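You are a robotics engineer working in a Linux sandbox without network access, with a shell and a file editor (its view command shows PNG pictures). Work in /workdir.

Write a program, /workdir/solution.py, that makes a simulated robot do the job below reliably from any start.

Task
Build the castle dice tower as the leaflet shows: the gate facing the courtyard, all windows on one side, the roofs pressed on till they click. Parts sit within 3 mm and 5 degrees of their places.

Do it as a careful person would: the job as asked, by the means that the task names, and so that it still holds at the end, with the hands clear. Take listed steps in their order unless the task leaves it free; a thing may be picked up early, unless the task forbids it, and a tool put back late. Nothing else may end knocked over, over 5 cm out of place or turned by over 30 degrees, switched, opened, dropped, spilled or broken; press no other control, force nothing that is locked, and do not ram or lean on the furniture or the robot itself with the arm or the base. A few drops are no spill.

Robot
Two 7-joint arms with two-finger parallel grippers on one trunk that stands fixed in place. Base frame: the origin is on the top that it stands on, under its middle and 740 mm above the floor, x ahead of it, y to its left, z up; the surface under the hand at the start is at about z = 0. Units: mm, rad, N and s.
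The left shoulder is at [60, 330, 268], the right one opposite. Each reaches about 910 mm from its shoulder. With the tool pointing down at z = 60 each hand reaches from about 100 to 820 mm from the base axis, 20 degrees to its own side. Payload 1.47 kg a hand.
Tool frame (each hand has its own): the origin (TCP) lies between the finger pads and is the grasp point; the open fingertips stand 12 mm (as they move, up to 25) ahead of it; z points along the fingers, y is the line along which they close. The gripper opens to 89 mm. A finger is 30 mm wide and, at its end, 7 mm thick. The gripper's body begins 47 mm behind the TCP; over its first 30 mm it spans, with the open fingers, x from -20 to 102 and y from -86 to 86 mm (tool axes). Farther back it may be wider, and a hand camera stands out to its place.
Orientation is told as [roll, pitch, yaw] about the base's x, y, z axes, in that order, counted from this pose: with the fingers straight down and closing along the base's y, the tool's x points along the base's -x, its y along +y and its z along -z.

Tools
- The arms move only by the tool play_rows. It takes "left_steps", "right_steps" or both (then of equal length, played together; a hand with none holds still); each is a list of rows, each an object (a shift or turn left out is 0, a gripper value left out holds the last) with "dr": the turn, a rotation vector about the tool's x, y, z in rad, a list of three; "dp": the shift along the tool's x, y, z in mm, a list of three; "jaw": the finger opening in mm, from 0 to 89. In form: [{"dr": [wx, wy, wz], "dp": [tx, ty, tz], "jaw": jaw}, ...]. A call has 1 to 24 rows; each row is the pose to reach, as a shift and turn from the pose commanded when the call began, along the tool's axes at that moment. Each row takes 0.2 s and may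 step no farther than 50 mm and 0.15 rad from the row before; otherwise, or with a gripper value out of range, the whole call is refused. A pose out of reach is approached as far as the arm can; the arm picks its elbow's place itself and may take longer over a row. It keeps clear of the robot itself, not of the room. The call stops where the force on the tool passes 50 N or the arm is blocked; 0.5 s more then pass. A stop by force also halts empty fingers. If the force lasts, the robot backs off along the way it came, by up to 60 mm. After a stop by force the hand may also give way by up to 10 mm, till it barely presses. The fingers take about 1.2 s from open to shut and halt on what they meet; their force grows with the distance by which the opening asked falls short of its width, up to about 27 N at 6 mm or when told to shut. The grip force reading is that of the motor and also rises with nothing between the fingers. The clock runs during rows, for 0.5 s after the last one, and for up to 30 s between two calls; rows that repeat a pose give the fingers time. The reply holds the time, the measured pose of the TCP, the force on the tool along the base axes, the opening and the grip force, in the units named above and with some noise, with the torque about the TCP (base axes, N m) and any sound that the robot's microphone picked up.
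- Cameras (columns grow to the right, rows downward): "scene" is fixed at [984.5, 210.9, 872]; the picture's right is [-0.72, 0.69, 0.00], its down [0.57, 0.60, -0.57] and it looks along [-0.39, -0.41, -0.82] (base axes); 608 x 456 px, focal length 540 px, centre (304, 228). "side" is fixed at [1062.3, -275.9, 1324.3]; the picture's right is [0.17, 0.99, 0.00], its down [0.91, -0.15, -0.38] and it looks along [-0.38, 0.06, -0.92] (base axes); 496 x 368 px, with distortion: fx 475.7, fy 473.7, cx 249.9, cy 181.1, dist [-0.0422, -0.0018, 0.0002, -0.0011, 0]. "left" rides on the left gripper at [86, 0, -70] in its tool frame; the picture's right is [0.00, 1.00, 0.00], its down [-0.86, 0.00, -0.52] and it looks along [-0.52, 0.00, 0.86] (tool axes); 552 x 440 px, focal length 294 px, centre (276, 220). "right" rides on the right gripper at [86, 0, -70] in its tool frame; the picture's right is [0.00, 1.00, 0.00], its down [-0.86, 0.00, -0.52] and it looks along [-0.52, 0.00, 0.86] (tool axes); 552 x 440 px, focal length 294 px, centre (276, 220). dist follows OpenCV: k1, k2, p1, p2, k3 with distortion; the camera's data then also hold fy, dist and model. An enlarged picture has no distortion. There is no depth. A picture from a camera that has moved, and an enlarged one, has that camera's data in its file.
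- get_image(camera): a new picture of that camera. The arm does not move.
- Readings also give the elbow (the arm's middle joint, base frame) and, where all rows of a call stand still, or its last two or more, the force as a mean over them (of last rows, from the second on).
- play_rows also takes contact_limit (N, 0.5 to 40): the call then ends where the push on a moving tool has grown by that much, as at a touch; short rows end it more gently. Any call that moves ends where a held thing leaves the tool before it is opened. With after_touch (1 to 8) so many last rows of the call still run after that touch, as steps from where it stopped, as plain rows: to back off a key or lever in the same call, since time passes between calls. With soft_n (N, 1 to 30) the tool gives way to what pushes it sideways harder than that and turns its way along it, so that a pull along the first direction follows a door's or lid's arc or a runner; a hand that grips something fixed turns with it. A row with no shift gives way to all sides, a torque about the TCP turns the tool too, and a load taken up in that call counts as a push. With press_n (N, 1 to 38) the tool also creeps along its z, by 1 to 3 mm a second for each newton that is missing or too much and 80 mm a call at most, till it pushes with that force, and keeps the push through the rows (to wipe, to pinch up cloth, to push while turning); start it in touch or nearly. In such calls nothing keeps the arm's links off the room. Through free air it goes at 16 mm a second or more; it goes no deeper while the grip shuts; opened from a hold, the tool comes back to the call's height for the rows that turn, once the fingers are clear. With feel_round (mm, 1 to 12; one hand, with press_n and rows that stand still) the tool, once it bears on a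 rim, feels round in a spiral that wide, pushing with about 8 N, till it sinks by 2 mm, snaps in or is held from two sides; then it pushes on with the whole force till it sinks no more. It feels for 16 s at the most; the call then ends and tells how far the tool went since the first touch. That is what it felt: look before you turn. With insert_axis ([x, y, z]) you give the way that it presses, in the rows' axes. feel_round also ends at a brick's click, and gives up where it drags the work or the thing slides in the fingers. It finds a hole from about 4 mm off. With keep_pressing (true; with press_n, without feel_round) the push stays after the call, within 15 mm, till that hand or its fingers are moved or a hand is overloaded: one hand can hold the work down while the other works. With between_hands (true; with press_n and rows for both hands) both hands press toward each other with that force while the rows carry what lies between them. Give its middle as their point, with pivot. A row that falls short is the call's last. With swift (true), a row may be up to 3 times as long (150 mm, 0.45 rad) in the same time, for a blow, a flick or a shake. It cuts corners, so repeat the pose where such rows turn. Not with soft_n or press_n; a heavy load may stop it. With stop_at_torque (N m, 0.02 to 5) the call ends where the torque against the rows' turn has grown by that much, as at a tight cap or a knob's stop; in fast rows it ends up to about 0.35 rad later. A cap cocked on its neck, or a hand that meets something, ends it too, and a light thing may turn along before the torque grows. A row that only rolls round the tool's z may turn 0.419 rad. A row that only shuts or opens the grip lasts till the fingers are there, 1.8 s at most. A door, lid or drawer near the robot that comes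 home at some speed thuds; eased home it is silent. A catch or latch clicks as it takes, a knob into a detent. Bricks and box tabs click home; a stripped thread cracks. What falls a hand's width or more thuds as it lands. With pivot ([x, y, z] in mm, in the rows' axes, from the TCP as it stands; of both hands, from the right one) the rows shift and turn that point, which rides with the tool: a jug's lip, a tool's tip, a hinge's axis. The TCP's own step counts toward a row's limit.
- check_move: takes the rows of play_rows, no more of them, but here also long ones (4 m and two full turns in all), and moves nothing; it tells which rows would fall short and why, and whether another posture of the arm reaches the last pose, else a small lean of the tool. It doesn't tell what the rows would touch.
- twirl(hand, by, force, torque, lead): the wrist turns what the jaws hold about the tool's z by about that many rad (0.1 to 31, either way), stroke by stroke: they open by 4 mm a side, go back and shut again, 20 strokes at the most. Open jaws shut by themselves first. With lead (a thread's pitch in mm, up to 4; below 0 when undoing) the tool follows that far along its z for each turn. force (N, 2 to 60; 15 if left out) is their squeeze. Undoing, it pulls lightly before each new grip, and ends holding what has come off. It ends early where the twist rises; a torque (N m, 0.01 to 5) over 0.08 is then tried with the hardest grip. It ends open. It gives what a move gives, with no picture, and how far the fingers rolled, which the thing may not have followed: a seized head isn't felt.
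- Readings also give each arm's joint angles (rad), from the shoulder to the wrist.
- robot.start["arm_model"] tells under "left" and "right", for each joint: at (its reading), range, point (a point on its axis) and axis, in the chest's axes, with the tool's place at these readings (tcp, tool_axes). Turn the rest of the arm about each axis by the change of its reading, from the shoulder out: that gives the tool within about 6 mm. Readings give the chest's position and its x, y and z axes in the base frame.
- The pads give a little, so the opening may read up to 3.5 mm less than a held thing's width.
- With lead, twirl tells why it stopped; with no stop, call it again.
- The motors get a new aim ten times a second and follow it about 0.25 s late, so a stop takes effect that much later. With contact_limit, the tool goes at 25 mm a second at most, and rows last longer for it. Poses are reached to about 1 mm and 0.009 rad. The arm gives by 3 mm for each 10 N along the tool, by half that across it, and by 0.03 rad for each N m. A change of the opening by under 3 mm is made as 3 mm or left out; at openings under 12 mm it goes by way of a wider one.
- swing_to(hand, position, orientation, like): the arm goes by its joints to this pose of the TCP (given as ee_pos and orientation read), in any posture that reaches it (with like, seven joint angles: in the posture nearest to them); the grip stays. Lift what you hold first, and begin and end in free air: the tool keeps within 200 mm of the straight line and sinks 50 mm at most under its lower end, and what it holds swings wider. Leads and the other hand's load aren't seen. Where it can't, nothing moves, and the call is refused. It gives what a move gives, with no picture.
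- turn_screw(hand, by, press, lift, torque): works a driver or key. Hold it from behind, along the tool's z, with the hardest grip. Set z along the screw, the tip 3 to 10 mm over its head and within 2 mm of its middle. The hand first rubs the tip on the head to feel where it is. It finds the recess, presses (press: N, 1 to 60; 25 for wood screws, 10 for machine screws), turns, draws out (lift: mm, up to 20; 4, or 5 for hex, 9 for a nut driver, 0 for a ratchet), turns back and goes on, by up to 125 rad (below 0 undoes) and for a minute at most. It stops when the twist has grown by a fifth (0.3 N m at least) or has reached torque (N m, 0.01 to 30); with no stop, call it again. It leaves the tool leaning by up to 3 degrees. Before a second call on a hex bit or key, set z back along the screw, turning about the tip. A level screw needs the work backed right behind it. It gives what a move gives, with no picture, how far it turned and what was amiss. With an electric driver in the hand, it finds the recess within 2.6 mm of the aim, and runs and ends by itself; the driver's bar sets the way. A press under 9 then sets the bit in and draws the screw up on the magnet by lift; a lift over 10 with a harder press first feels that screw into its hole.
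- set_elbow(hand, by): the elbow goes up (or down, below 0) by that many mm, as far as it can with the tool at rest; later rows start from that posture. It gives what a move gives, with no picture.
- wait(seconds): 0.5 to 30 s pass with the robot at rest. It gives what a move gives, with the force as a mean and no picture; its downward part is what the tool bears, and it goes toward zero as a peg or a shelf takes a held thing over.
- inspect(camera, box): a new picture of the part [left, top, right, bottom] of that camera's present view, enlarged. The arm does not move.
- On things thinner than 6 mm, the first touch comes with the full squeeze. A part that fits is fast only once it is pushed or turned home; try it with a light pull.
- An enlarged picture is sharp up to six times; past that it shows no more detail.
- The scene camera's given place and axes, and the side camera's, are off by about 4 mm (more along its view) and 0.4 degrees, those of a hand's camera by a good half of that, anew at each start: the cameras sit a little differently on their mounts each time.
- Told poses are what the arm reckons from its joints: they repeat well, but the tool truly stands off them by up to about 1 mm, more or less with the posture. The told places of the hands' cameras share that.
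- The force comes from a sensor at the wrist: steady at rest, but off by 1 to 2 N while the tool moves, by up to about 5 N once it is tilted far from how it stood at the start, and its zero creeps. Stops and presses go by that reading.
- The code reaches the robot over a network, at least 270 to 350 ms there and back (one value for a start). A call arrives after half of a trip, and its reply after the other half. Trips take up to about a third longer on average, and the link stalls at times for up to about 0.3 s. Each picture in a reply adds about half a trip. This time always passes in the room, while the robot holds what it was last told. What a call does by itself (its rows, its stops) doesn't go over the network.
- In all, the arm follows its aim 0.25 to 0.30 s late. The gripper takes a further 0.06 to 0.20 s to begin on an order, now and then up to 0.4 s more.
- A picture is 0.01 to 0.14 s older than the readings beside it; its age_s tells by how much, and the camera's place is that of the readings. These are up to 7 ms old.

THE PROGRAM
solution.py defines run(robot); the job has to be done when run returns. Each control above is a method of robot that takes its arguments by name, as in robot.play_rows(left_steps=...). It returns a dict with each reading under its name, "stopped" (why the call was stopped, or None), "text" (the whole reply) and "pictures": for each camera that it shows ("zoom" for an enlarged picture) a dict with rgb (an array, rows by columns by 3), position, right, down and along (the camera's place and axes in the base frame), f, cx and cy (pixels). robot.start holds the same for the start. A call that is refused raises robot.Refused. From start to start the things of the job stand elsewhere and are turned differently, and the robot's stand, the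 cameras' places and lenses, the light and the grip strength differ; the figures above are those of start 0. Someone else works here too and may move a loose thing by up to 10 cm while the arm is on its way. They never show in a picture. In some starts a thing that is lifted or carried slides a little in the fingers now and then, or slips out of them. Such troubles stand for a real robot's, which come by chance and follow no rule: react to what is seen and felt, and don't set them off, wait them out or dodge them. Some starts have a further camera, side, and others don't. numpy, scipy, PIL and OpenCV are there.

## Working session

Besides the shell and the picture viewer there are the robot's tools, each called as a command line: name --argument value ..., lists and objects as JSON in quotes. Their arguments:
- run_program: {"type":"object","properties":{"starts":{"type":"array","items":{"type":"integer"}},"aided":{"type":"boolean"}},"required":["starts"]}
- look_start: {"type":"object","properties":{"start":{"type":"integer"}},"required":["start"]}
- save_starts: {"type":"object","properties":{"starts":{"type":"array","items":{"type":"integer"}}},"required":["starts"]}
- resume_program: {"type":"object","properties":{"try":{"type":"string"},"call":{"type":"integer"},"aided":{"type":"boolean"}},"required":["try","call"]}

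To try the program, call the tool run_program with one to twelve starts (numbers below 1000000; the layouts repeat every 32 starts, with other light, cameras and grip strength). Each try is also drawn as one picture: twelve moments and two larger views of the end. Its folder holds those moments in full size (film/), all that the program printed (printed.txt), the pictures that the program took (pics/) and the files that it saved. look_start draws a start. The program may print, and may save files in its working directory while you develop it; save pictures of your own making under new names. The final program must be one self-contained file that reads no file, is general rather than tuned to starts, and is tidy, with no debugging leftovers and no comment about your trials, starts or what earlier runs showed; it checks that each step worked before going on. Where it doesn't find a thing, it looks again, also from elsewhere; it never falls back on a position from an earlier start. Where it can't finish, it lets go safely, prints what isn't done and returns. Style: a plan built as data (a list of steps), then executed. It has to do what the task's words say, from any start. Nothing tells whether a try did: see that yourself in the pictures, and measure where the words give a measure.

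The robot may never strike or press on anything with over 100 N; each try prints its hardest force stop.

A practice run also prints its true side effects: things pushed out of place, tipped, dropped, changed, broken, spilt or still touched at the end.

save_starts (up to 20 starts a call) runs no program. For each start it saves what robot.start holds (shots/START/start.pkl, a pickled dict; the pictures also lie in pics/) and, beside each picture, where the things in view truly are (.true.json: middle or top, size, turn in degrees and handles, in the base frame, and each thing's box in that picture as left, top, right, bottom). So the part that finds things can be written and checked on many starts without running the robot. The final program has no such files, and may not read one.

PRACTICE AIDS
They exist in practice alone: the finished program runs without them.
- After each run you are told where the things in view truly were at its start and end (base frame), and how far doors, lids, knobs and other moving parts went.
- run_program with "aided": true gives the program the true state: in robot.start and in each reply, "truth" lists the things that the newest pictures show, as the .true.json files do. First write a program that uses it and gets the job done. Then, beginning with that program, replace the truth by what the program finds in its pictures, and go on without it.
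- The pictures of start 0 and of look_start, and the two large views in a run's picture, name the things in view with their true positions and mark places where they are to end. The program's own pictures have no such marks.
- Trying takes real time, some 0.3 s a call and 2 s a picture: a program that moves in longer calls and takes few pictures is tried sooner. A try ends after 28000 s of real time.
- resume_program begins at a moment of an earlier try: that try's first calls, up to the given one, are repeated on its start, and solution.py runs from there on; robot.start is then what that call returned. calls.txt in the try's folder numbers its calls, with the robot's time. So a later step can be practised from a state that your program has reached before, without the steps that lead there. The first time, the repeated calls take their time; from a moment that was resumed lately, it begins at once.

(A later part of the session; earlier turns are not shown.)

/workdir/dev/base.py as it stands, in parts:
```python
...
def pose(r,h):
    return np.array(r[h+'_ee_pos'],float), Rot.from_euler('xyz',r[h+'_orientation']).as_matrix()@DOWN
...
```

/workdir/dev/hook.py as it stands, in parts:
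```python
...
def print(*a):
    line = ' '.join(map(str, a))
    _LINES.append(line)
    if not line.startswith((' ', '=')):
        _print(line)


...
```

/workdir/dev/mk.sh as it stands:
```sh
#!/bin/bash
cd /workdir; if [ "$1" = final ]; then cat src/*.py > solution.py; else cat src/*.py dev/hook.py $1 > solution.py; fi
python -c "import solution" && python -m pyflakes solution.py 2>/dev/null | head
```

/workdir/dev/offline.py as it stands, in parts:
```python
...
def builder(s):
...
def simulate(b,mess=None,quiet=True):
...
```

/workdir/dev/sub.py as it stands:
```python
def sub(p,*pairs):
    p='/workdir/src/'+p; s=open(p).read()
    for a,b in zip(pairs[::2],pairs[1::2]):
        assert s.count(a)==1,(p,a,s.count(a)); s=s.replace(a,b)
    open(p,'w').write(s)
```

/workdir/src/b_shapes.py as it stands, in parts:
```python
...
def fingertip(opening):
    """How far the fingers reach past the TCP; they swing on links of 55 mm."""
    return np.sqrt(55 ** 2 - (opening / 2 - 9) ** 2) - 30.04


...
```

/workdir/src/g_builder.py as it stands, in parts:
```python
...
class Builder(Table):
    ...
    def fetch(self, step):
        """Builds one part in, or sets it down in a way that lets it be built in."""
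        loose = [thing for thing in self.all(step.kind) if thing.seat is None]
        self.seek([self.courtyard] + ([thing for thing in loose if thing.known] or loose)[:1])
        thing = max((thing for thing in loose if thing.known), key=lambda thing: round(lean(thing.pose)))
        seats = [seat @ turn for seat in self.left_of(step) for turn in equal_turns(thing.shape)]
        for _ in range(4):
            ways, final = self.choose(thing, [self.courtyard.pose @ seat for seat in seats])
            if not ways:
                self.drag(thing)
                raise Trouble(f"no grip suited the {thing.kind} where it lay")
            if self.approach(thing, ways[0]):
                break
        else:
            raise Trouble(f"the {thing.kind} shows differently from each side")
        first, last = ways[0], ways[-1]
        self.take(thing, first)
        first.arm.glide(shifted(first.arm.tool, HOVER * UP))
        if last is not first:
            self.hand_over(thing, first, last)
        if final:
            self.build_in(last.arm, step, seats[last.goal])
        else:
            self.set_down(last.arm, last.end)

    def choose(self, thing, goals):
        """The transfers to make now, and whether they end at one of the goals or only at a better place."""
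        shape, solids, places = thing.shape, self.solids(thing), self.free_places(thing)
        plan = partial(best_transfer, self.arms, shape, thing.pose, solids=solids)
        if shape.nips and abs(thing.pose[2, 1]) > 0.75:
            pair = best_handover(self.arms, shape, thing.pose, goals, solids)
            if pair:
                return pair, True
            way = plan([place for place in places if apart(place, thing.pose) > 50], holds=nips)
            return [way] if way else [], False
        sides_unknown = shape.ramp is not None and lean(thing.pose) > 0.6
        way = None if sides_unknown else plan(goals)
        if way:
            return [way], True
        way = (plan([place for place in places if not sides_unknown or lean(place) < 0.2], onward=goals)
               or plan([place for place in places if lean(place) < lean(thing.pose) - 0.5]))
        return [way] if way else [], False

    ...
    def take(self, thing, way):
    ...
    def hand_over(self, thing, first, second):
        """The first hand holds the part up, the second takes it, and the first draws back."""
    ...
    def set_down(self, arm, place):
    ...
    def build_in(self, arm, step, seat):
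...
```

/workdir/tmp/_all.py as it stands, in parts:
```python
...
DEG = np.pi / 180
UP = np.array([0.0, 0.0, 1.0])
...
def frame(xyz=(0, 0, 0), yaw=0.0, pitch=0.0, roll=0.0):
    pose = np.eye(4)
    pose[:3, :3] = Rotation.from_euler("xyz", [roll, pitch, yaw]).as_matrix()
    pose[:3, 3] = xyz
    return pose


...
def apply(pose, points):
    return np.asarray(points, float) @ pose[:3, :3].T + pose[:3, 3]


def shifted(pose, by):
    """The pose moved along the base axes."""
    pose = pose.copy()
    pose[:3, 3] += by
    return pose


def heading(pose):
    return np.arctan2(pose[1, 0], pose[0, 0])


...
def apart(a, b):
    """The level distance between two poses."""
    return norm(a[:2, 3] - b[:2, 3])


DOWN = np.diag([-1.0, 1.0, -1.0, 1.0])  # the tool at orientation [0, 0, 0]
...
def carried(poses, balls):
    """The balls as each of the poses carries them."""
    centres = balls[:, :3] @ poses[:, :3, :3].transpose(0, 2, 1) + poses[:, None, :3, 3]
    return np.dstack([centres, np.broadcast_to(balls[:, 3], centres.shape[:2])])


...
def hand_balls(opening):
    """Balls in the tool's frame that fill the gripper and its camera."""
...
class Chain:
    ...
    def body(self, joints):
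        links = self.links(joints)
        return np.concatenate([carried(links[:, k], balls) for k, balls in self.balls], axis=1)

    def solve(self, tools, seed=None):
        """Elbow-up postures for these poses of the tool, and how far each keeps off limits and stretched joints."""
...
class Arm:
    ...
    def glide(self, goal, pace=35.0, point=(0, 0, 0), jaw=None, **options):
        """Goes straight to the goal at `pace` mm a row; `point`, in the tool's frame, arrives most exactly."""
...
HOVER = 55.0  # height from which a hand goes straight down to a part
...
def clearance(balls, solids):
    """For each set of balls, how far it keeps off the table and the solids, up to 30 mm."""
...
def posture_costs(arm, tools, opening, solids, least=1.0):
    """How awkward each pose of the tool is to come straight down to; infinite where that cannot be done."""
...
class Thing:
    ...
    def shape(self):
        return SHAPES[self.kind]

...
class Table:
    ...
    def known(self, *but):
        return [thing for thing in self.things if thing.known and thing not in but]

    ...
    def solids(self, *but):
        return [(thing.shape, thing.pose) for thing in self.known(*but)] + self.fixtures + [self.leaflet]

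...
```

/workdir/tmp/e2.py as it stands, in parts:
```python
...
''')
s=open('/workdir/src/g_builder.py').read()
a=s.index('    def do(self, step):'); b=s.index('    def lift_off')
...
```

```bash
cd /workdir && cat > tmp/d4.py <<'E'
import sys; sys.path.insert(0,'dev')
from offline import *
for s in map(int,sys.argv[1:]):
    b=builder(s)
    def mess(b,t):
        if t.kind!='yellow pennant': return
        goal=b.courtyard.pose@frame((81,36,38))
        print(s,t.pose[:3,3],heading(t.pose)/DEG,'goal',goal[:3,3],heading(goal)/DEG,'leaf',b.leaflet[1][:3,3],heading(b.leaflet[1])/DEG)
        sol=b.solids(t)
        for flip in (0,np.pi):
            for arm in b.arms:
                A=np.arange(-60,61,7.5)
                holds=np.array([t.shape.pinches[0][0]@frame(pitch=a*DEG)@frame(yaw=flip)@DOWN@frame((0,0,7-fingertip(4.7))) for a in A])
                print(arm.side,flip>0,'src ',posture_costs(arm,t.pose@holds,16.7,sol))
                print(arm.side,flip>0,'goal',posture_costs(arm,goal@holds,12.7,sol))
                for nm,ss in (('noleaf',sol[:-1]),('onlyleaf',sol[-1:])):
                    if arm.side=='right': print('   ',nm,posture_costs(arm,goal@holds,12.7,ss))
    simulate(b,mess)
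E
OMP_NUM_THREADS=1 python tmp/d4.py 1 19
```

```text
1 [128.26 186.54   4.  ] 130.0 goal [453.33  45.31  38.  ] 71.00000000000001 leaf [ 321.59 -195.8     0.  ] 37.00535228295788
left False src  [ inf 0.04 0.01 0.01 0.01  inf  inf  inf  inf  inf  inf  inf  inf  inf  inf  inf  inf]
left False goal [ inf  inf  inf  inf  inf  inf  inf  inf  inf  inf  inf 0.06 0.1  0.19 0.27 0.33 0.38]
right False src  [ inf 0.19 0.15 0.2  0.27 0.45  inf 1.13  inf  inf  inf  inf  inf  inf  inf  inf  inf]
right False goal [ inf  inf  inf  inf  inf  inf  inf  inf  inf  inf  inf 0.41 1.34  inf  inf  inf  inf]
    noleaf [ inf  inf  inf  inf  inf  inf  inf  inf  inf  inf  inf 0.41 0.45  inf  inf  inf  inf]
    onlyleaf [0.22 0.31 0.46 0.54 0.52 0.45 0.38 0.29 0.33 0.37 0.39 0.41 1.34  inf  inf  inf  inf]
left True src  [inf inf inf inf inf inf inf inf inf inf inf inf inf inf inf inf inf]
left True goal [ inf  inf  inf  inf  inf  inf  inf 0.03 0.   0.02 0.04 0.06 0.08 0.09 0.1  0.11 0.12]
right True src  [0.49 0.42 0.32  inf  inf  inf  inf  inf  inf  inf  inf  inf  inf  inf  inf  inf  inf]
right True goal [ inf  inf  inf  inf  inf  inf  inf 0.01 0.   0.01 0.01 0.02 0.94  inf  inf  inf  inf]
    noleaf [ inf  inf  inf  inf  inf  inf  inf 0.01 0.   0.01 0.01 0.02 0.05  inf  inf  inf  inf]
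    onlyleaf [0.56 0.56 0.59 0.54 0.52 0.38 0.18 0.01 0.   0.01 0.01 0.02 0.94  inf  inf  inf  inf]
19 [129.89 174.11   4.  ] 135.0 goal [438.18 -73.73  38.  ] -135.0 leaf [ 303.36 -199.46    0.  ] 40.0
left False src  [ inf 0.04 0.01 0.01 0.01  inf  inf  inf  inf  inf  inf  inf  inf  inf  inf  inf  inf]
left False goal [ inf  inf  inf  inf  inf  inf  inf  inf  inf  inf  inf 0.12 0.13 0.19 0.23 0.27 0.85]
right False src  [ inf 0.18 0.14 0.12 0.19 0.25 0.35 0.69  inf  inf  inf  inf  inf  inf  inf  inf  inf]
right False goal [inf inf inf inf inf inf inf inf inf inf inf inf inf inf inf inf inf]
    noleaf [inf inf inf inf inf inf inf inf inf inf inf inf inf inf inf inf inf]
    onlyleaf [ inf  inf  inf 0.01 0.01 0.01 0.   0.   0.   0.09 0.35  inf  inf  inf  inf  inf  inf]
left True src  [inf inf inf inf inf inf inf inf inf inf inf inf inf inf inf inf inf]
left True goal [ inf  inf  inf  inf  inf  inf  inf 0.41 0.   0.02 0.03 0.05 0.06 0.07 0.08 0.09 0.65]
right True src  [0.47 0.4  0.32 0.3   inf  inf  inf  inf  inf  inf  inf  inf  inf  inf  inf  inf  inf]
right True goal [ inf  inf  inf  inf  inf  inf  inf  inf  inf  inf 0.75  inf  inf  inf  inf 0.48 0.83]
    noleaf [ inf  inf  inf  inf  inf  inf  inf  inf  inf  inf 0.75  inf  inf  inf  inf 0.48 0.27]
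    onlyleaf [ inf  inf  inf  inf  inf  inf  inf  inf  inf  inf 0.75  inf  inf  inf  inf 0.48 0.83]
```

View /workdir/shots/1/pics/000_scene.png

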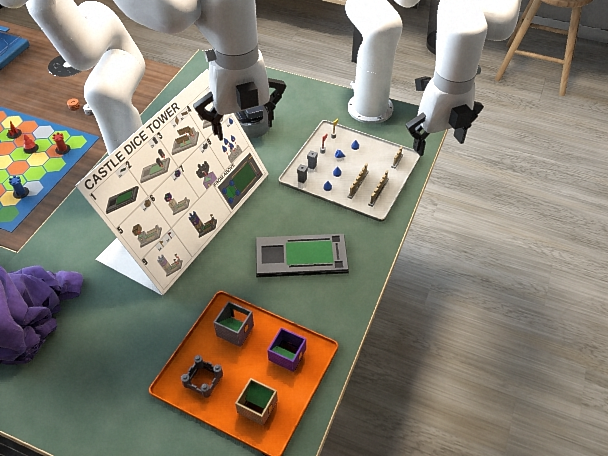

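```bash
cd /workdir && cat > tmp/d5.py <<'E'
import sys; sys.path.insert(0,'dev')
from offline import *
for s in map(int,sys.argv[1:]):
    b=builder(s)
    def mess(b,t):
        if t.kind!='yellow pennant': return
        goal=b.courtyard.pose@frame((81,36,38))
        sol=b.solids(t); names=[x.kind for x in b.known(t)]+['fix']*9
        for flip in (0,np.pi):
            for a in (-30,-22.5,-15,-7.5,0,7.5,15):
                tool=(goal@t.shape.pinches[0][0]@frame(pitch=a*DEG)@frame(yaw=flip)@DOWN@frame((0,0,7-fingertip(4.7))))[None]
                arm=b.arms[1]; j,lw=arm.chain.solve(tool)
                c=[clearance(carried(tool,hand_balls(13)),[x])[0] for x in sol]; c2=[clearance(arm.chain.body(j),[x])[0] for x in sol]
                print(flip>0,a,names[np.argmin(c)],min(c).round(1),names[np.argmin(c2)],min(c2).round(1),lw,apply(inv(b.courtyard.pose)@tool[0],[(0,0,-150),(93,0,-81)]).ravel())
    simulate(b,mess)
E
OMP_NUM_THREADS=1 python tmp/d5.py 1
```

```text
False -30 purple storey -16.8 roof -8.3 [0.22] [ -2.78  36.   226.11 -48.82  36.   119.85]
False -22.5 purple storey -16.8 roof 5.1 [0.29] [ 16.88  36.   235.8  -42.64  36.   136.46]
False -15 crown -16.9 roof 15.9 [0.43] [ 37.63  36.   242.85 -34.34  36.   152.13]
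False -7.5 crown -11.0 courtyard 30.0 [0.49] [ 59.13  36.   247.12 -24.07  36.   166.57]
False 0 roof -9.3 courtyard 30.0 [0.39] [ 81.    36.   248.56 -12.    36.   179.56]
False 7.5 roof -5.5 courtyard 30.0 [0.33] [102.87  36.   247.12   1.66  36.   190.85]
False 15 roof -1.6 courtyard 30.0 [0.29] [124.37  36.   242.85  16.68  36.   200.27]
True -30 roof -6.3 roof -8.3 [0.22] [ -2.78  36.   226.11 112.26  36.   212.85]
True -22.5 roof -5.0 roof 5.1 [0.29] [ 16.88  36.   235.8  129.2   36.   207.64]
True -15 roof 5.7 roof 15.9 [0.43] [ 37.63  36.   242.85 145.32  36.   200.27]
True -7.5 pillar 19.6 courtyard 30.0 [0.6] [ 59.13  36.   247.12 160.34  36.   190.85]
True 0 pillar 21.7 courtyard 30.0 [0.78] [ 81.    36.   248.56 174.    36.   179.56]
True 7.5 pillar 19.6 courtyard 30.0 [0.97] [102.87  36.   247.12 186.07  36.   166.57]
True 15 pillar 17.8 courtyard 30.0 [1.04] [124.37  36.   242.85 196.34  36.   152.13]
```

```bash
cd /workdir && cat > tmp/e.py <<'E'
import sys; sys.path.insert(0,'dev')
from sub import sub
sub('g_builder.py','''        first, last = ways[0], ways[-1]
        self.take(thing, first)
        first.arm.glide(shifted(first.arm.tool, HOVER * UP))
        if last is not first:
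            self.hand_over(thing, first, last)
        if final:
            self.build_in(last.arm, step, seats[last.goal])
        else:
            self.set_down(last.arm, last.end)
''','''        first, last = ways[0], ways[-1]
        self.take(thing, first)
        first.arm.glide(shifted(first.arm.tool, HOVER * UP))
        if last is not first:
            self.hand_over(thing, first, last)
        seat = inv(self.courtyard.pose) @ last.end
        if min(apart(seat, other) for other in seats) < 1:
            self.build_in(last.arm, step, seat)
            thing.seat = seat if final else None
        else:
            self.set_down(last.arm, last.end)
''','''        way = (plan([place for place in places if not sides_unknown''','''        if shape.sway:  # a pennant waits in its pillar, with the flag turned aside
            places = [goals[0] @ frame(yaw=turn) for turn in np.arange(30, 360, 30) * DEG]
        way = (plan([place for place in places if not sides_unknown''')
E
python tmp/e.py; dev/mk.sh; (OMP_NUM_THREADS=1 python dev/offline.py $(seq 0 15) > tmp/o1.txt &  OMP_NUM_THREADS=1 python dev/offline.py $(seq 16 31) > tmp/o2.txt; wait); cat tmp/o1.txt tmp/o2.txt
```

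```text
0 roofL r c3.8 t35>82 (6s) | roofL r c4.1 t27>90 (4s)
1 roofL r c4.5 t35>82 (4s) | yello RELAY r c1.2 t23>23 / l c0.0 t0>0 (1s)
2 roofL l c3.7 t35>82 (3s)
3 roofL l c4.5 t12>105 (1s)
4 short RELAY l c0.0 t0>0 / r c0.0 t0>0 (1s) | roofL r c3.9 t20>98 (5s) | roofL l c4.0 t35>82 (2s)
5 roofL l c3.8 t27>90 (5s) | roofL l c4.1 t35>82 (2s)
6 roofL r c3.5 t35>82 (4s) | roofL l c4.0 t27>90 (3s)
7 roofL l c3.7 t35>82 (2s)
8 roofL l c3.7 t35>82 (3s)
9 roofL r c3.5 t35>82 (3s)
10 roofL l c3.7 t35>82 (4s) | roofL l c3.9 t35>82 (2s)
11 roofL l c4.1 t27>90 (3s) | roofL l c4.3 t35>82 (1s)
12 roofL l c3.7 t35>82 (3s)
13 roofL l c3.7 t35>82 (3s)
14 roofL r c3.5 t35>82 (7s) | roofL r c4.5 t27>90 (4s) | yello RELAY r c1.0 t8>8 / r c0.0 t0>0 (1s)
15 roofL r c3.7 t27>90 (5s)
16 roofL r c3.6 t35>82 (4s) | roofL r c4.8 t12>105 (3s)
17 short RELAY l c0.0 t0>0 / r c0.0 t0>0 (0s) | roofL l c4.3 t35>82 (2s)
18 short RELAY l c0.0 t0>0 / r c0.0 t0>0 (1s) | roofL l c3.7 t35>82 (4s)
19 roofL r c4.3 t19>98 (3s) | roofL l c3.8 t35>82 (2s) | red p r c2.4 t8>8 (0s) | yello RELAY r c1.0 t8>8 / l c0.0 t0>0 (1s)
20 roofL l c4.0 t35>82 (3s)
21 roofL l c4.1 t19>98 (3s) | roofL r c3.9 t12>105 (4s)
22 roofL r c3.5 t35>82 (4s) | roofL r c3.6 t35>82 (2s)
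23 roofL l c3.7 t35>82 (5s) | roofL l c4.0 t35>82 (3s)
24 short RELAY l c0.0 t0>0 / r c0.0 t0>0 (0s) | roofL l c4.2 t27>90 (4s)
25 roofL r c3.7 t35>82 (6s) | roofL l c3.6 t35>82 (5s) | yello RELAY r c1.1 t23>22 / r c0.0 t0>0 (1s)
26 short l c2.6 t30>30 (0s) | roofL l c3.7 t27>90 (6s)
27 roofL l c3.7 t35>82 (4s) | roofL r c3.8 t35>82 (3s)
28 roofL l c3.7 t35>82 (5s) | roofL l c3.9 t35>82 (1s) | red p r c2.4 t8>8 (0s) | yello RELAY r c1.0 t8>8 / l c0.0 t0>0 (1s)
29 short RELAY l c0.0 t0>0 / r c0.0 t0>0 (0s) | roofL l c4.0 t35>82 (5s)
30 roofL r c6.2 t14>112 (2s) | roof r c1.6 t8>8 (1s)
31 roofL l c3.8 t35>82 (2s) | roofL RELAY l c4.5 t14>4 / r c3.5 t34>82 (40s) | roof r c1.6 t8>8 (1s)
```

```bash
cd /workdir && grep -h "== roof" runs/017*/dev.txt | grep -v "tilt 0>0" | cut -c1-200; diff tmp/src_017/e_planner.py src/e_planner.py | head -80; diff tmp/src_017/d_arm.py src/d_arm.py | head -60
```

```text
== roof  right c3.9 tilt 27>90 w21 from [203.15 160.62  17.24] h-111.5 l117.3 to [ 454.27 -131.89  180.81] h115.8 l0.1 (4s)
== roof  left c3.5 tilt 42>75 w21 from [556.57  61.95  17.9 ] h-104.5 l117.2 to [ 566.3  -165.11  181.09] h-69.8 l0.1 (5s)
== roof  left c3.6 tilt 42>75 w21 from [552.95  62.73  16.85] h-111.2 l116.6 to [ 566.11 -164.63  180.98] h-69.8 l0.0 (5s)
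== roof  left c3.8 tilt 42>75 w21 from [580.55 124.11  17.01] h-141.6 l117.3 to [ 495.08 -186.5   181.79] h79.9 l0.0 (3s)
== roof  left c3.7 tilt 49>67 w21 from [581.08 121.46  16.72] h45.2 l116.6 to [ 494.57 -186.09  181.62] h-100.1 l0.0 (3s)
== roof  right c3.0 tilt 57>60 w21 from [277.11 163.7   17.22] h135.1 l117.1 to [ 433.5  -135.65  180.92] h-8.8 l0.1 (2s)
== roof  right c3.7 tilt 27>90 w21 from [231.63 149.15  18.38] h26.9 l117.2 to [ 405.92 -169.93  180.84] h96.2 l0.1 (8s)
== roof RELAY right c4.4 tilt 13>3 w21 from [529.61 140.61  17.3 ] h-149.2 l117.2 to [488.13  91.5   16.92] h120.0 l116.8 (44s)
== roof  right c3.1 tilt 49>67 w21 from [488.13  91.5   16.92] h120.0 l116.8 to [ 564.85 -283.25  181.82] h56.6 l0.1 (0s)
== roof  left c3.7 tilt 49>67 w21 from [602.38 140.9   16.65] h86.9 l116.8 to [ 555.99 -240.15  181.77] h161.6 l0.1 (3s)
== roof  right c0.9 tilt 15>15 w21 from [533.62 176.95   4.31] h1.0 l0.0 to [ 598.28 -230.83  180.66] h12.0 l0.0 (1s)
6a7
> MEETING_HEIGHT = 250.0  # where one hand passes a part to the other
31,32c32,33
<     """Which poses of the tool have the fingers level with each other and the wrist off the table."""
<     return (np.abs(tools[:, 2, 1]) < 0.25) & (wrists(tools)[:, 2] > 70)
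---
>     """Which poses of the tool have the wrist off the table and, unless high up, the fingers about level."""
>     return ((np.abs(tools[:, 2, 1]) < 0.25) | (tools[:, 2, 3] > MEETING_HEIGHT)) & (wrists(tools)[:, 2] > 70)
37c38
<     solids = solids + [arm.twin]
---
>     solids = solids + arm.twin
49a51,53
>         for goal in arm.shunned:
>             near = norm(tools[left, :3, 3] + HOVER * UP - goal[:3, 3], axis=1) < 35
>             cost += near * ((tools[left, :3, :3] * goal[:3, :3]).sum((1, 2)) > 2.7)
60a65
>     dig: float = 0.0  # how much deeper the fingertips go in the end, to the ground itself
80a86,93
> @lru_cache(None)
> def nips(shape):
>     """The ways to hold a flat part by its edges, the plainest first."""
>     found = [Grip(nip @ frame(yaw=flip) @ DOWN @ frame((0, 0, -fingertip(width))), width, slack, cost + (slack < 5), 3.0)
>              for (nip, width, cost), flip, slack in product(shape.nips, (0, np.pi), (5, 2.5))]
>     return sorted(found, key=lambda grip: grip.cost)
> 
> 
104a118
>     end: np.ndarray  # that goal
116c130
<                 yield Transfer(cost + placing[goal], arm, some[k], sources[taking[k].argmin()], goal)
---
>                 yield Transfer(cost + placing[goal], arm, some[k], sources[taking[k].argmin()], goal, goals[goal])
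119c133
< def best_transfer(arms, shape, pose, goals, solids, onward=None):
---
> def best_transfer(arms, shape, pose, goals, solids, onward=None, holds=grips):
124c138
<     sources, goals = pose @ np.array(equal_turns(shape)), np.array(goals)
---
>     sources, goals = pose @ np.array(equal_turns(shape)), np.reshape(goals, (-1, 4, 4))
126c140
<     best, done, every = None, 0, grips(shape)
---
>     best, done, every = None, 0, holds(shape)
138a153,174
> def best_handover(arms, shape, pose, goals, solids):
>     """Two transfers for a flat part: one hand nips it and holds it upright in the air, the other takes it on."""
>     spots = product((430, 520), (-120, 0, 120), (MEETING_HEIGHT + 5, MEETING_HEIGHT + 70))
>     meetings = np.array([frame(spot, yaw) for spot, yaw in product(spots, np.arange(0, 360, 30) * DEG)])
>     some = [grip for grip in nips(shape) if grip.cost < 2]
>     firsts = list(transfers(arms, some, pose @ np.array(equal_turns(shape)), meetings, solids))
>     pairs = []
>     for giver, taker in (arms, arms[::-1]):
>         if best_transfer([taker], shape, meetings[len(meetings) // 2], goals, solids) is None:
>             continue
>         toward = taker.chain.points[0] - giver.chain.points[0]
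>         ranked = sorted((first for first in firsts if first.arm is giver),
>                         key=lambda first: first.cost - (first.end @ first.grip.hold)[:3, 2] @ toward / 500)
>         for first in ranked[:12]:
>             joints, _ = giver.chain.solve((first.end @ first.grip.hold)[None])
>             second = best_transfer([taker], shape, first.end, goals, solids + [giver.bulk(joints, first.grip.width)])
>             if second:
>                 pairs.append([first, second])
>                 break
>     return min(pairs, key=lambda pair: pair[0].cost + pair[1].cost, default=None)
> 
> 
141c177
<     balls, solids = hand_balls(round(arm.opening)), solids + [arm.twin]
---
>     balls, solids = hand_balls(round(arm.opening)), solids + arm.twin
33a34,44
> class Balls:
>     """Stands in for a shape where only clearances count."""
> 
>     def __init__(self, balls):
>         self.centres, self.radii = balls[:, :3], balls[:, 3]
>         self.corners = np.r_[self.centres - self.radii[:, None], self.centres + self.radii[:, None]]
> 
>     def distance(self, points):
>         return (cdist(points, self.centres) - self.radii).min(1)
> 
> 
116c127
<         self.twin = column_shape(), frame(self.chain.points[0] * (1, -1, 0))
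---
>         self.twin = []  # the room that the other arm takes up while it is parked
117a129,130
>         self.goal = self.rest
>         self.shunned = []  # goals at which something went wrong
134a148,158
>     def bulk(self, joints, opening):
>         """The room that the other arm has to leave to this one in a posture, as a shape and its pose."""
>         hand = carried(self.chain.tools(joints), hand_balls(round(opening)))[0]
>         balls = np.r_[hand, self.chain.body(joints)[0]]
>         balls[:, 3] *= np.where(balls[:, 3] > 15, 1.3, 1)
>         return Balls(balls), np.eye(4)
> 
>     def parked_bulk(self):
>         joints, _ = self.chain.solve(self.rest[None])
>         return [self.bulk(joints, 89), (column_shape(), frame(self.chain.points[0] * (1, 1, 0)))]
> 
194c218,220
<     def swing(self, goal, joints):
---
>     def swing(self, joints, halvings=3):
>         """Goes by its joints to the posture; a swing that is refused is made in two halves."""
>         goal = self.chain.tools(joints)[0]
196,197c222,229
<         return self.note(self.robot.swing_to(hand=self.side, position=goal[:3, 3].tolist(),
<                                              orientation=orientation.tolist(), like=joints.tolist()))
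---
>         try:
>             self.note(self.robot.swing_to(hand=self.side, position=goal[:3, 3].tolist(),
>                                           orientation=orientation.tolist(), like=joints.tolist()))
>         except self.robot.Refused:
>             if not halvings:
>                 raise
>             self.swing((self.joints + joints) / 2, halvings - 1)
>             self.swing(joints, halvings - 1)
```

run_program --starts '[36,49,57,33,46,51,60,62]'

```text
start 36: the program ran to its end; ended at 1195 s after 563 calls; force stops 0; side effects: none; picture: runs/023_start36/film.png
truly, at the start (base frame, mm): castle courtyard middle [587.0, -203.0, 7.0], turned -86.0 degrees; grey gatehouse middle [485.0, -433.0, 34.0], turned 90.0 degrees; beige storey middle [606.0, -552.0, 28.0], turned 90.0 degrees; purple storey middle [605.0, -432.0, 28.0], turned 90.0 degrees; battlement crown middle [486.0, -553.0, 24.0], turned 90.0 degrees; long rampart middle [650.0, 50.0, 21.0], turned 90.0 degrees; long rampart middle [595.0, 50.0, 21.0], turned 90.0 degrees; short rampart middle [650.0, 170.0, 21.0], turned 180.0 degrees; corner pillar middle [465.0, 0.0, 26.0], turned 90.0 degrees; red pennant middle [465.0, 125.0, 30.0], turned 90.0 degrees; corner pillar middle [465.0, 55.0, 26.0], turned 90.0 degrees; yellow pennant middle [465.0, 190.0, 30.0], turned 90.0 degrees; blue turret roof middle [533.0, 5.0, 17.0], turned 90.0 degrees; blue turret roof middle [529.0, 68.0, 11.0], turned -70.0 degrees; blue turret roof middle [604.0, 137.0, 11.0], turned 90.0 degrees; blue turret roof middle [533.0, 170.0, 17.0], turned 90.0 degrees
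truly, at the end (base frame, mm): castle courtyard middle [587.0, -203.0, 7.0], turned -85.0 degrees; grey gatehouse middle [582.0, -139.0, 38.0], turned -85.0 degrees; beige storey middle [582.0, -138.0, 86.0], turned -85.0 degrees; purple storey middle [582.0, -138.0, 128.0], turned -86.0 degrees; battlement crown middle [582.0, -138.0, 166.0], turned -176.0 degrees; long rampart middle [552.0, -224.0, 25.0], turned -85.0 degrees; long rampart middle [624.0, -219.0, 25.0], turned -86.0 degrees; short rampart middle [594.0, -283.0, 25.0], turned -86.0 degrees; corner pillar middle [629.0, -281.0, 30.0], turned 5.0 degrees; red pennant middle [558.0, -297.0, 64.0], turned -84.0 degrees; corner pillar middle [557.0, -287.0, 30.0], turned 4.0 degrees; yellow pennant middle [631.0, -291.0, 64.0], turned -84.0 degrees; blue turret roof middle [605.0, -158.0, 193.0], turned 49.0 degrees; blue turret roof middle [561.0, -162.0, 193.0], turned -113.0 degrees; blue turret roof middle [558.0, -118.0, 193.0], turned 153.0 degrees; blue turret roof middle [602.0, -115.0, 193.0], turned 153.0 degrees
fetch: the long rampart slipped out of the fingers
fetch: no grip suited the long rampart where it lay
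fetch: the fingers did not get hold of the long rampart
fetch: no grip suited the long rampart where it lay
fetch: the fingers did not get hold of the long rampart
The castle is built.

start 49: the program did not end by itself; ended at 448 s after 192 calls; force stops 0; side effects: none; picture: runs/023_start49/film.png
truly, at the start (base frame, mm): castle courtyard middle [569.0, -191.0, 7.0], turned -22.0 degrees; grey gatehouse middle [499.0, -437.0, 34.0], turned 85.0 degrees; beige storey middle [608.0, -567.0, 28.0], turned 85.0 degrees; purple storey middle [619.0, -448.0, 28.0], turned 85.0 degrees; battlement crown middle [488.0, -557.0, 24.0], turned 85.0 degrees; long rampart middle [650.0, 50.0, 21.0], turned 90.0 degrees; long rampart middle [595.0, 50.0, 21.0], turned 90.0 degrees; short rampart middle [650.0, 170.0, 21.0], turned 180.0 degrees; corner pillar middle [465.0, 0.0, 26.0], turned 90.0 degrees; red pennant middle [465.0, 125.0, 30.0], turned 90.0 degrees; corner pillar middle [465.0, 55.0, 26.0], turned 90.0 degrees; yellow pennant middle [465.0, 190.0, 30.0], turned 90.0 degrees; blue turret roof middle [533.0, 5.0, 17.0], turned 90.0 degrees; blue turret roof middle [533.0, 60.0, 17.0], turned 90.0 degrees; blue turret roof middle [579.0, 134.0, 11.0], turned -39.0 degrees; blue turret roof middle [533.0, 170.0, 17.0], turned 90.0 degrees
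truly, at the end (base frame, mm): castle courtyard middle [569.0, -191.0, 7.0], turned -22.0 degrees; grey gatehouse middle [499.0, -437.0, 34.0], turned 85.0 degrees; beige storey middle [608.0, -567.0, 28.0], turned 85.0 degrees; purple storey middle [619.0, -448.0, 28.0], turned 85.0 degrees; battlement crown middle [488.0, -557.0, 24.0], turned 85.0 degrees; long rampart middle [650.0, 50.0, 21.0], turned 90.0 degrees; long rampart middle [595.0, 50.0, 21.0], turned 90.0 degrees; short rampart middle [650.0, 170.0, 21.0], turned 180.0 degrees; corner pillar middle [658.0, -188.0, 30.0], turned 68.0 degrees; red pennant middle [465.0, 125.0, 30.0], turned 90.0 degrees; corner pillar middle [631.0, -254.0, 30.0], turned 68.0 degrees; yellow pennant middle [465.0, 190.0, 30.0], turned 90.0 degrees; blue turret roof middle [533.0, 5.0, 17.0], turned 90.0 degrees; blue turret roof middle [533.0, 60.0, 17.0], turned 90.0 degrees; blue turret roof middle [580.0, 136.0, 11.0], turned -14.0 degrees; blue turret roof middle [533.0, 170.0, 17.0], turned 90.0 degrees
fetch: the short rampart slipped out of the fingers
fetch: no hand reaches it with its fingertips
fetch: no hand reaches it with its fingertips
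fetch: no hand reaches it with its fingertips
fetch: no hand reaches it with its fingertips
fetch: no hand reaches it with its fingertips

start 57: the program ran to its end; ended at 639 s after 301 calls; force stops 0; side effects: none; picture: runs/023_start57/film.png
truly, at the start (base frame, mm): castle courtyard middle [472.0, 5.0, 7.0], turned 5.0 degrees; grey gatehouse middle [586.0, -239.0, 34.0], turned 133.0 degrees; beige storey middle [755.0, -244.0, 28.0], turned 133.0 degrees; purple storey middle [672.0, -156.0, 28.0], turned 134.0 degrees; battlement crown middle [668.0, -326.0, 24.0], turned 134.0 degrees; long rampart middle [357.0, 215.0, 21.0], turned 133.0 degrees; long rampart middle [316.0, 178.0, 21.0], turned 133.0 degrees; short rampart middle [276.0, 304.0, 21.0], turned -137.0 degrees; corner pillar middle [254.0, 53.0, 26.0], turned 133.0 degrees; red pennant middle [169.0, 146.0, 30.0], turned 132.0 degrees; corner pillar middle [217.0, 94.0, 26.0], turned 133.0 degrees; yellow pennant middle [125.0, 194.0, 30.0], turned 132.0 degrees; blue turret roof middle [301.0, 103.0, 17.0], turned 133.0 degrees; blue turret roof middle [225.0, 170.0, 11.0], turned 2.0 degrees; blue turret roof middle [265.0, 225.0, 11.0], turned -36.0 degrees; blue turret roof middle [189.0, 224.0, 17.0], turned 133.0 degrees
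truly, at the end (base frame, mm): castle courtyard middle [472.0, 6.0, 7.0], turned 5.0 degrees; grey gatehouse middle [409.0, 0.0, 38.0], turned 5.0 degrees; beige storey middle [409.0, 0.0, 86.0], turned 5.0 degrees; purple storey middle [409.0, 0.0, 128.0], turned 5.0 degrees; battlement crown middle [410.0, 0.0, 166.0], turned -175.0 degrees; long rampart middle [488.0, 43.0, 25.0], turned 5.0 degrees; long rampart middle [494.0, -29.0, 25.0], turned -175.0 degrees; short rampart middle [553.0, 12.0, 25.0], turned -175.0 degrees; corner pillar middle [550.0, 48.0, 30.0], turned 95.0 degrees; red pennant middle [169.0, 145.0, 29.0], turned 132.0 degrees; corner pillar middle [556.0, -23.0, 30.0], turned 95.0 degrees; yellow pennant middle [125.0, 193.0, 29.0], turned 132.0 degrees; blue turret roof middle [300.0, 102.0, 17.0], turned 133.0 degrees; blue turret roof middle [434.0, -20.0, 195.0], turned -25.0 degrees; blue turret roof middle [386.0, 20.0, 195.0], turned 170.0 degrees; blue turret roof middle [189.0, 224.0, 17.0], turned 132.0 degrees
fetch: the crown is not where it was
fetch: the right arm finds no clear way
fetch: the right arm finds no clear way
fetch: the right arm finds no clear way
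fetch: the right arm finds no clear way
fetch: the right arm finds no clear way
fetch: the right arm finds no clear way
fetch: the right arm finds no clear way
fetch: the right arm finds no clear way
Not done: fetch roof, press roof, fetch red pennant, fetch yellow pennant

start 33: the program ran to its end; ended at 962 s after 475 calls; force stops 0; side effects: none; picture: runs/023_start33/film.png
truly, at the start (base frame, mm): castle courtyard middle [461.0, -43.0, 7.0], turned 71.0 degrees; grey gatehouse middle [591.0, -241.0, 34.0], turned 131.0 degrees; beige storey middle [760.0, -254.0, 28.0], turned 131.0 degrees; purple storey middle [682.0, -163.0, 28.0], turned 131.0 degrees; battlement crown middle [669.0, -332.0, 24.0], turned 131.0 degrees; long rampart middle [354.0, 206.0, 21.0], turned 130.0 degrees; long rampart middle [312.0, 170.0, 21.0], turned 130.0 degrees; short rampart middle [277.0, 298.0, 21.0], turned -140.0 degrees; corner pillar middle [245.0, 48.0, 26.0], turned 130.0 degrees; red pennant middle [164.0, 144.0, 30.0], turned 130.0 degrees; corner pillar middle [210.0, 90.0, 26.0], turned 130.0 degrees; yellow pennant middle [122.0, 194.0, 30.0], turned 130.0 degrees; blue turret roof middle [294.0, 96.0, 17.0], turned 130.0 degrees; blue turret roof middle [259.0, 138.0, 17.0], turned 130.0 degrees; blue turret roof middle [206.0, 173.0, 11.0], turned 69.0 degrees; blue turret roof middle [188.0, 222.0, 17.0], turned 130.0 degrees
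truly, at the end (base frame, mm): castle courtyard middle [460.0, -42.0, 7.0], turned 71.0 degrees; grey gatehouse middle [439.0, -103.0, 38.0], turned 71.0 degrees; beige storey middle [439.0, -102.0, 86.0], turned 71.0 degrees; purple storey middle [439.0, -102.0, 128.0], turned 71.0 degrees; battlement crown middle [439.0, -102.0, 166.0], turned -109.0 degrees; long rampart middle [432.0, -13.0, 25.0], turned 71.0 degrees; long rampart middle [501.0, -36.0, 25.0], turned 71.0 degrees; short rampart middle [487.0, 35.0, 25.0], turned -109.0 degrees; corner pillar middle [521.0, 23.0, 30.0], turned -19.0 degrees; red pennant middle [163.0, 144.0, 30.0], turned 130.0 degrees; corner pillar middle [453.0, 46.0, 30.0], turned 71.0 degrees; yellow pennant middle [121.0, 194.0, 29.0], turned 130.0 degrees; blue turret roof middle [293.0, 96.0, 17.0], turned 130.0 degrees; blue turret roof middle [426.0, -74.0, 195.0], turned 174.0 degrees; blue turret roof middle [452.0, -130.0, 195.0], turned -84.0 degrees; blue turret roof middle [187.0, 222.0, 17.0], turned 130.0 degrees
fetch: the long rampart does not go into its place
fetch: the long rampart does not go into its place
fetch: the long rampart does not go into its place
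fetch: the right arm finds no clear way
fetch: the right arm finds no clear way
fetch: the right arm finds no clear way
fetch: the right arm finds no clear way
fetch: the right arm finds no clear way
fetch: the right arm finds no clear way
fetch: the right arm finds no clear way
fetch: the right arm finds no clear way
Not done: fetch roof, press roof, fetch red pennant, fetch yellow pennant

start 46: the program ran to its end; ended at 941 s after 473 calls; force stops 0; side effects: none; picture: runs/023_start46/film.png
truly, at the start (base frame, mm): castle courtyard middle [444.0, -90.0, 7.0], turned 51.0 degrees; grey gatehouse middle [565.0, -225.0, 34.0], turned 135.0 degrees; beige storey middle [735.0, -224.0, 28.0], turned 135.0 degrees; purple storey middle [650.0, -140.0, 28.0], turned 135.0 degrees; battlement crown middle [650.0, -309.0, 24.0], turned 135.0 degrees; long rampart middle [354.0, 212.0, 21.0], turned 135.0 degrees; long rampart middle [315.0, 173.0, 21.0], turned 135.0 degrees; short rampart middle [269.0, 297.0, 21.0], turned -135.0 degrees; corner pillar middle [258.0, 46.0, 26.0], turned 135.0 degrees; red pennant middle [169.0, 135.0, 30.0], turned 135.0 degrees; corner pillar middle [219.0, 85.0, 26.0], turned 135.0 degrees; yellow pennant middle [123.0, 181.0, 30.0], turned 135.0 degrees; blue turret roof middle [303.0, 98.0, 17.0], turned 135.0 degrees; blue turret roof middle [285.0, 156.0, 11.0], turned -45.0 degrees; blue turret roof middle [221.0, 145.0, 11.0], turned -153.0 degrees; blue turret roof middle [186.0, 214.0, 17.0], turned 135.0 degrees
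truly, at the end (base frame, mm): castle courtyard middle [444.0, -89.0, 7.0], turned 51.0 degrees; grey gatehouse middle [404.0, -139.0, 38.0], turned 51.0 degrees; beige storey middle [405.0, -139.0, 86.0], turned 51.0 degrees; purple storey middle [405.0, -139.0, 128.0], turned 51.0 degrees; battlement crown middle [405.0, -139.0, 166.0], turned -129.0 degrees; long rampart middle [484.0, -98.0, 25.0], turned -129.0 degrees; long rampart middle [428.0, -52.0, 25.0], turned -129.0 degrees; short rampart middle [495.0, -26.0, 25.0], turned 51.0 degrees; corner pillar middle [467.0, -4.0, 30.0], turned -39.0 degrees; red pennant middle [169.0, 135.0, 30.0], turned 135.0 degrees; corner pillar middle [523.0, -49.0, 30.0], turned -129.0 degrees; yellow pennant middle [123.0, 181.0, 30.0], turned 135.0 degrees; blue turret roof middle [436.0, -136.0, 193.0], turned 141.0 degrees; blue turret roof middle [402.0, -108.0, 193.0], turned 110.0 degrees; blue turret roof middle [409.0, -170.0, 193.0], turned -99.0 degrees; blue turret roof middle [374.0, -142.0, 193.0], turned -172.0 degrees
fetch: the short rampart does not go into its place
fetch: the right arm finds no clear way
fetch: the right arm finds no clear way
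fetch: the right arm finds no clear way
fetch: the right arm finds no clear way
fetch: the right arm finds no clear way
fetch: the right arm finds no clear way
fetch: the right arm finds no clear way
fetch: the right arm finds no clear way
fetch: the right arm finds no clear way
fetch: the right arm finds no clear way
fetch: the right arm finds no clear way
fetch: the right arm finds no clear way
fetch: the right arm finds no clear way
fetch: the right arm finds no clear way
fetch: the right arm finds no clear way
Not done: fetch red pennant, fetch yellow pennant

start 51: the program ran to its end; ended at 1448 s after 668 calls; force stops 0; side effects: none; picture: runs/023_start51/film.png
truly, at the start (base frame, mm): castle courtyard middle [470.0, 9.0, 7.0], turned -135.0 degrees; grey gatehouse middle [554.0, -223.0, 34.0], turned 136.0 degrees; beige storey middle [723.0, -220.0, 28.0], turned 136.0 degrees; purple storey middle [637.0, -137.0, 28.0], turned 136.0 degrees; battlement crown middle [640.0, -307.0, 24.0], turned 136.0 degrees; long rampart middle [354.0, 212.0, 21.0], turned 135.0 degrees; long rampart middle [315.0, 173.0, 21.0], turned 135.0 degrees; short rampart middle [269.0, 297.0, 21.0], turned -135.0 degrees; corner pillar middle [258.0, 46.0, 26.0], turned 135.0 degrees; red pennant middle [169.0, 135.0, 30.0], turned 135.0 degrees; corner pillar middle [219.0, 85.0, 26.0], turned 135.0 degrees; yellow pennant middle [123.0, 181.0, 30.0], turned 135.0 degrees; blue turret roof middle [303.0, 98.0, 17.0], turned 135.0 degrees; blue turret roof middle [292.0, 152.0, 11.0], turned 146.0 degrees; blue turret roof middle [248.0, 171.0, 11.0], turned -118.0 degrees; blue turret roof middle [186.0, 214.0, 17.0], turned 135.0 degrees
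truly, at the end (base frame, mm): castle courtyard middle [470.0, 9.0, 7.0], turned -135.0 degrees; grey gatehouse middle [516.0, 54.0, 38.0], turned -135.0 degrees; beige storey middle [516.0, 54.0, 86.0], turned -135.0 degrees; purple storey middle [517.0, 55.0, 128.0], turned -135.0 degrees; battlement crown middle [516.0, 55.0, 166.0], turned 135.0 degrees; long rampart middle [432.0, 22.0, 25.0], turned 45.0 degrees; long rampart middle [482.0, -30.0, 25.0], turned 45.0 degrees; short rampart middle [413.0, -48.0, 25.0], turned -135.0 degrees; corner pillar middle [439.0, -74.0, 30.0], turned -45.0 degrees; red pennant middle [410.0, -109.0, 2.0], turned -125.0 degrees; corner pillar middle [669.0, -117.0, 14.0], turned 24.0 degrees; yellow pennant middle [122.0, 178.0, 29.0], turned 135.0 degrees; blue turret roof middle [547.0, 54.0, 193.0], turned -30.0 degrees; blue turret roof middle [516.0, 23.0, 193.0], turned -75.0 degrees; blue turret roof middle [516.0, 86.0, 193.0], turned 108.0 degrees; blue turret roof middle [485.0, 55.0, 193.0], turned 90.0 degrees
fetch: the right arm finds no clear way
fetch: the right arm finds no clear way
fetch: the right arm finds no clear way
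fetch: the right arm finds no clear way
fetch: the right arm finds no clear way
fetch: the pillar does not show under the red pennant
check: a pillar has left its seat
fetch: no grip suited the pillar where it lay
fetch: no grip suited the pillar where it lay
fetch: no grip suited the pillar where it lay
fetch: no grip suited the pillar where it lay
fetch: no grip suited the pillar where it lay
fetch: no grip suited the pillar where it lay
fetch: no grip suited the pillar where it lay
fetch: no grip suited the pillar where it lay
Not done: fetch pillar, fetch red pennant, fetch yellow pennant

start 60: the program ran to its end; ended at 1065 s after 563 calls; force stops 0; side effects: none; picture: runs/023_start60/film.png
truly, at the start (base frame, mm): castle courtyard middle [463.0, -55.0, 7.0], turned -143.0 degrees; grey gatehouse middle [554.0, -224.0, 34.0], turned 136.0 degrees; beige storey middle [724.0, -220.0, 28.0], turned 136.0 degrees; purple storey middle [637.0, -137.0, 28.0], turned 136.0 degrees; battlement crown middle [641.0, -307.0, 24.0], turned 136.0 degrees; long rampart middle [354.0, 212.0, 21.0], turned 135.0 degrees; long rampart middle [315.0, 173.0, 21.0], turned 135.0 degrees; short rampart middle [269.0, 297.0, 21.0], turned -135.0 degrees; corner pillar middle [258.0, 46.0, 26.0], turned 135.0 degrees; red pennant middle [169.0, 135.0, 30.0], turned 135.0 degrees; corner pillar middle [219.0, 85.0, 26.0], turned 135.0 degrees; yellow pennant middle [123.0, 181.0, 30.0], turned 135.0 degrees; blue turret roof middle [303.0, 98.0, 17.0], turned 135.0 degrees; blue turret roof middle [251.0, 115.0, 11.0], turned -45.0 degrees; blue turret roof middle [253.0, 240.0, 11.0], turned 46.0 degrees; blue turret roof middle [186.0, 214.0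, 17.0], turned 135.0 degrees
truly, at the end (base frame, mm): castle courtyard middle [463.0, -55.0, 7.0], turned -143.0 degrees; grey gatehouse middle [514.0, -16.0, 38.0], turned -143.0 degrees; beige storey middle [514.0, -16.0, 86.0], turned -143.0 degrees; purple storey middle [515.0, -16.0, 128.0], turned -143.0 degrees; battlement crown middle [514.0, -16.0, 166.0], turned 127.0 degrees; long rampart middle [426.0, -37.0, 25.0], turned 37.0 degrees; long rampart middle [469.0, -95.0, 25.0], turned 37.0 degrees; short rampart middle [398.0, -103.0, 25.0], turned 37.0 degrees; corner pillar middle [419.0, -132.0, 30.0], turned 127.0 degrees; red pennant middle [368.0, -81.0, 64.0], turned -143.0 degrees; corner pillar middle [376.0, -75.0, 30.0], turned -53.0 degrees; yellow pennant middle [411.0, -138.0, 64.0], turned -147.0 degrees; blue turret roof middle [545.0, -20.0, 193.0], turned -144.0 degrees; blue turret roof middle [484.0, -11.0, 193.0], turned -172.0 degrees; blue turret roof middle [519.0, 15.0, 193.0], turned 62.0 degrees; blue turret roof middle [510.0, -47.0, 193.0], turned 113.0 degrees
fetch: the short rampart does not go into its place
fetch: the fingers did not get hold of the gatehouse
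fetch: the right arm finds no clear way
fetch: the right arm finds no clear way
fetch: the right arm finds no clear way
fetch: the right arm finds no clear way
fetch: the right arm finds no clear way
fetch: the yellow pennant does not sit right
The castle is built.

start 62: the program ran to its end; ended at 771 s after 422 calls; force stops 0; side effects: none; picture: runs/023_start62/film.png
truly, at the start (base frame, mm): castle courtyard middle [567.0, -179.0, 7.0], turned 111.0 degrees; grey gatehouse middle [493.0, -443.0, 34.0], turned 97.0 degrees; beige storey middle [626.0, -548.0, 28.0], turned 97.0 degrees; purple storey middle [612.0, -429.0, 28.0], turned 97.0 degrees; battlement crown middle [507.0, -562.0, 24.0], turned 97.0 degrees; long rampart middle [650.0, 50.0, 21.0], turned 90.0 degrees; long rampart middle [595.0, 50.0, 21.0], turned 90.0 degrees; short rampart middle [650.0, 170.0, 21.0], turned 180.0 degrees; corner pillar middle [465.0, 0.0, 26.0], turned 90.0 degrees; red pennant middle [465.0, 125.0, 30.0], turned 90.0 degrees; corner pillar middle [465.0, 55.0, 26.0], turned 90.0 degrees; yellow pennant middle [465.0, 190.0, 30.0], turned 90.0 degrees; blue turret roof middle [533.0, 5.0, 17.0], turned 90.0 degrees; blue turret roof middle [533.0, 60.0, 17.0], turned 90.0 degrees; blue turret roof middle [571.0, 102.0, 11.0], turned 72.0 degrees; blue turret roof middle [533.0, 170.0, 17.0], turned 90.0 degrees
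truly, at the end (base frame, mm): castle courtyard middle [567.0, -178.0, 7.0], turned 112.0 degrees; grey gatehouse middle [591.0, -238.0, 38.0], turned 112.0 degrees; beige storey middle [591.0, -238.0, 86.0], turned 112.0 degrees; purple storey middle [591.0, -238.0, 128.0], turned 111.0 degrees; battlement crown middle [591.0, -238.0, 166.0], turned 111.0 degrees; long rampart middle [594.0, -148.0, 25.0], turned 112.0 degrees; long rampart middle [527.0, -174.0, 25.0], turned 112.0 degrees; short rampart middle [538.0, -103.0, 25.0], turned -68.0 degrees; corner pillar middle [504.0, -116.0, 30.0], turned 22.0 degrees; red pennant middle [567.0, -80.0, 64.0], turned 111.0 degrees; corner pillar middle [571.0, -90.0, 30.0], turned 113.0 degrees; yellow pennant middle [500.0, -106.0, 64.0], turned 111.0 degrees; blue turret roof middle [563.0, -226.0, 193.0], turned -175.0 degrees; blue turret roof middle [604.0, -210.0, 193.0], turned -143.0 degrees; blue turret roof middle [579.0, -267.0, 193.0], turned -87.0 degrees; blue turret roof middle [620.0, -250.0, 193.0], turned 68.0 degrees
The castle is built.
```

```bash
cd /workdir && cat runs/023_start49/printed.txt | tail -30; grep -n "== short" runs/023_start49/dev.txt; awk '/== short/{f=1} f' runs/023_start49/dev.txt | cut -c1-220 | head -130
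```

```text
fetch: the short rampart slipped out of the fingers
fetch: no hand reaches it with its fingertips
fetch: no hand reaches it with its fingertips
fetch: no hand reaches it with its fingertips
fetch: no hand reaches it with its fingertips
fetch: no hand reaches it with its fingertipsgrep: runs/023_start49/dev.txt: No such file or directory
awk: fatal: cannot open file `runs/023_start49/dev.txt' for reading: No such file or directory
```

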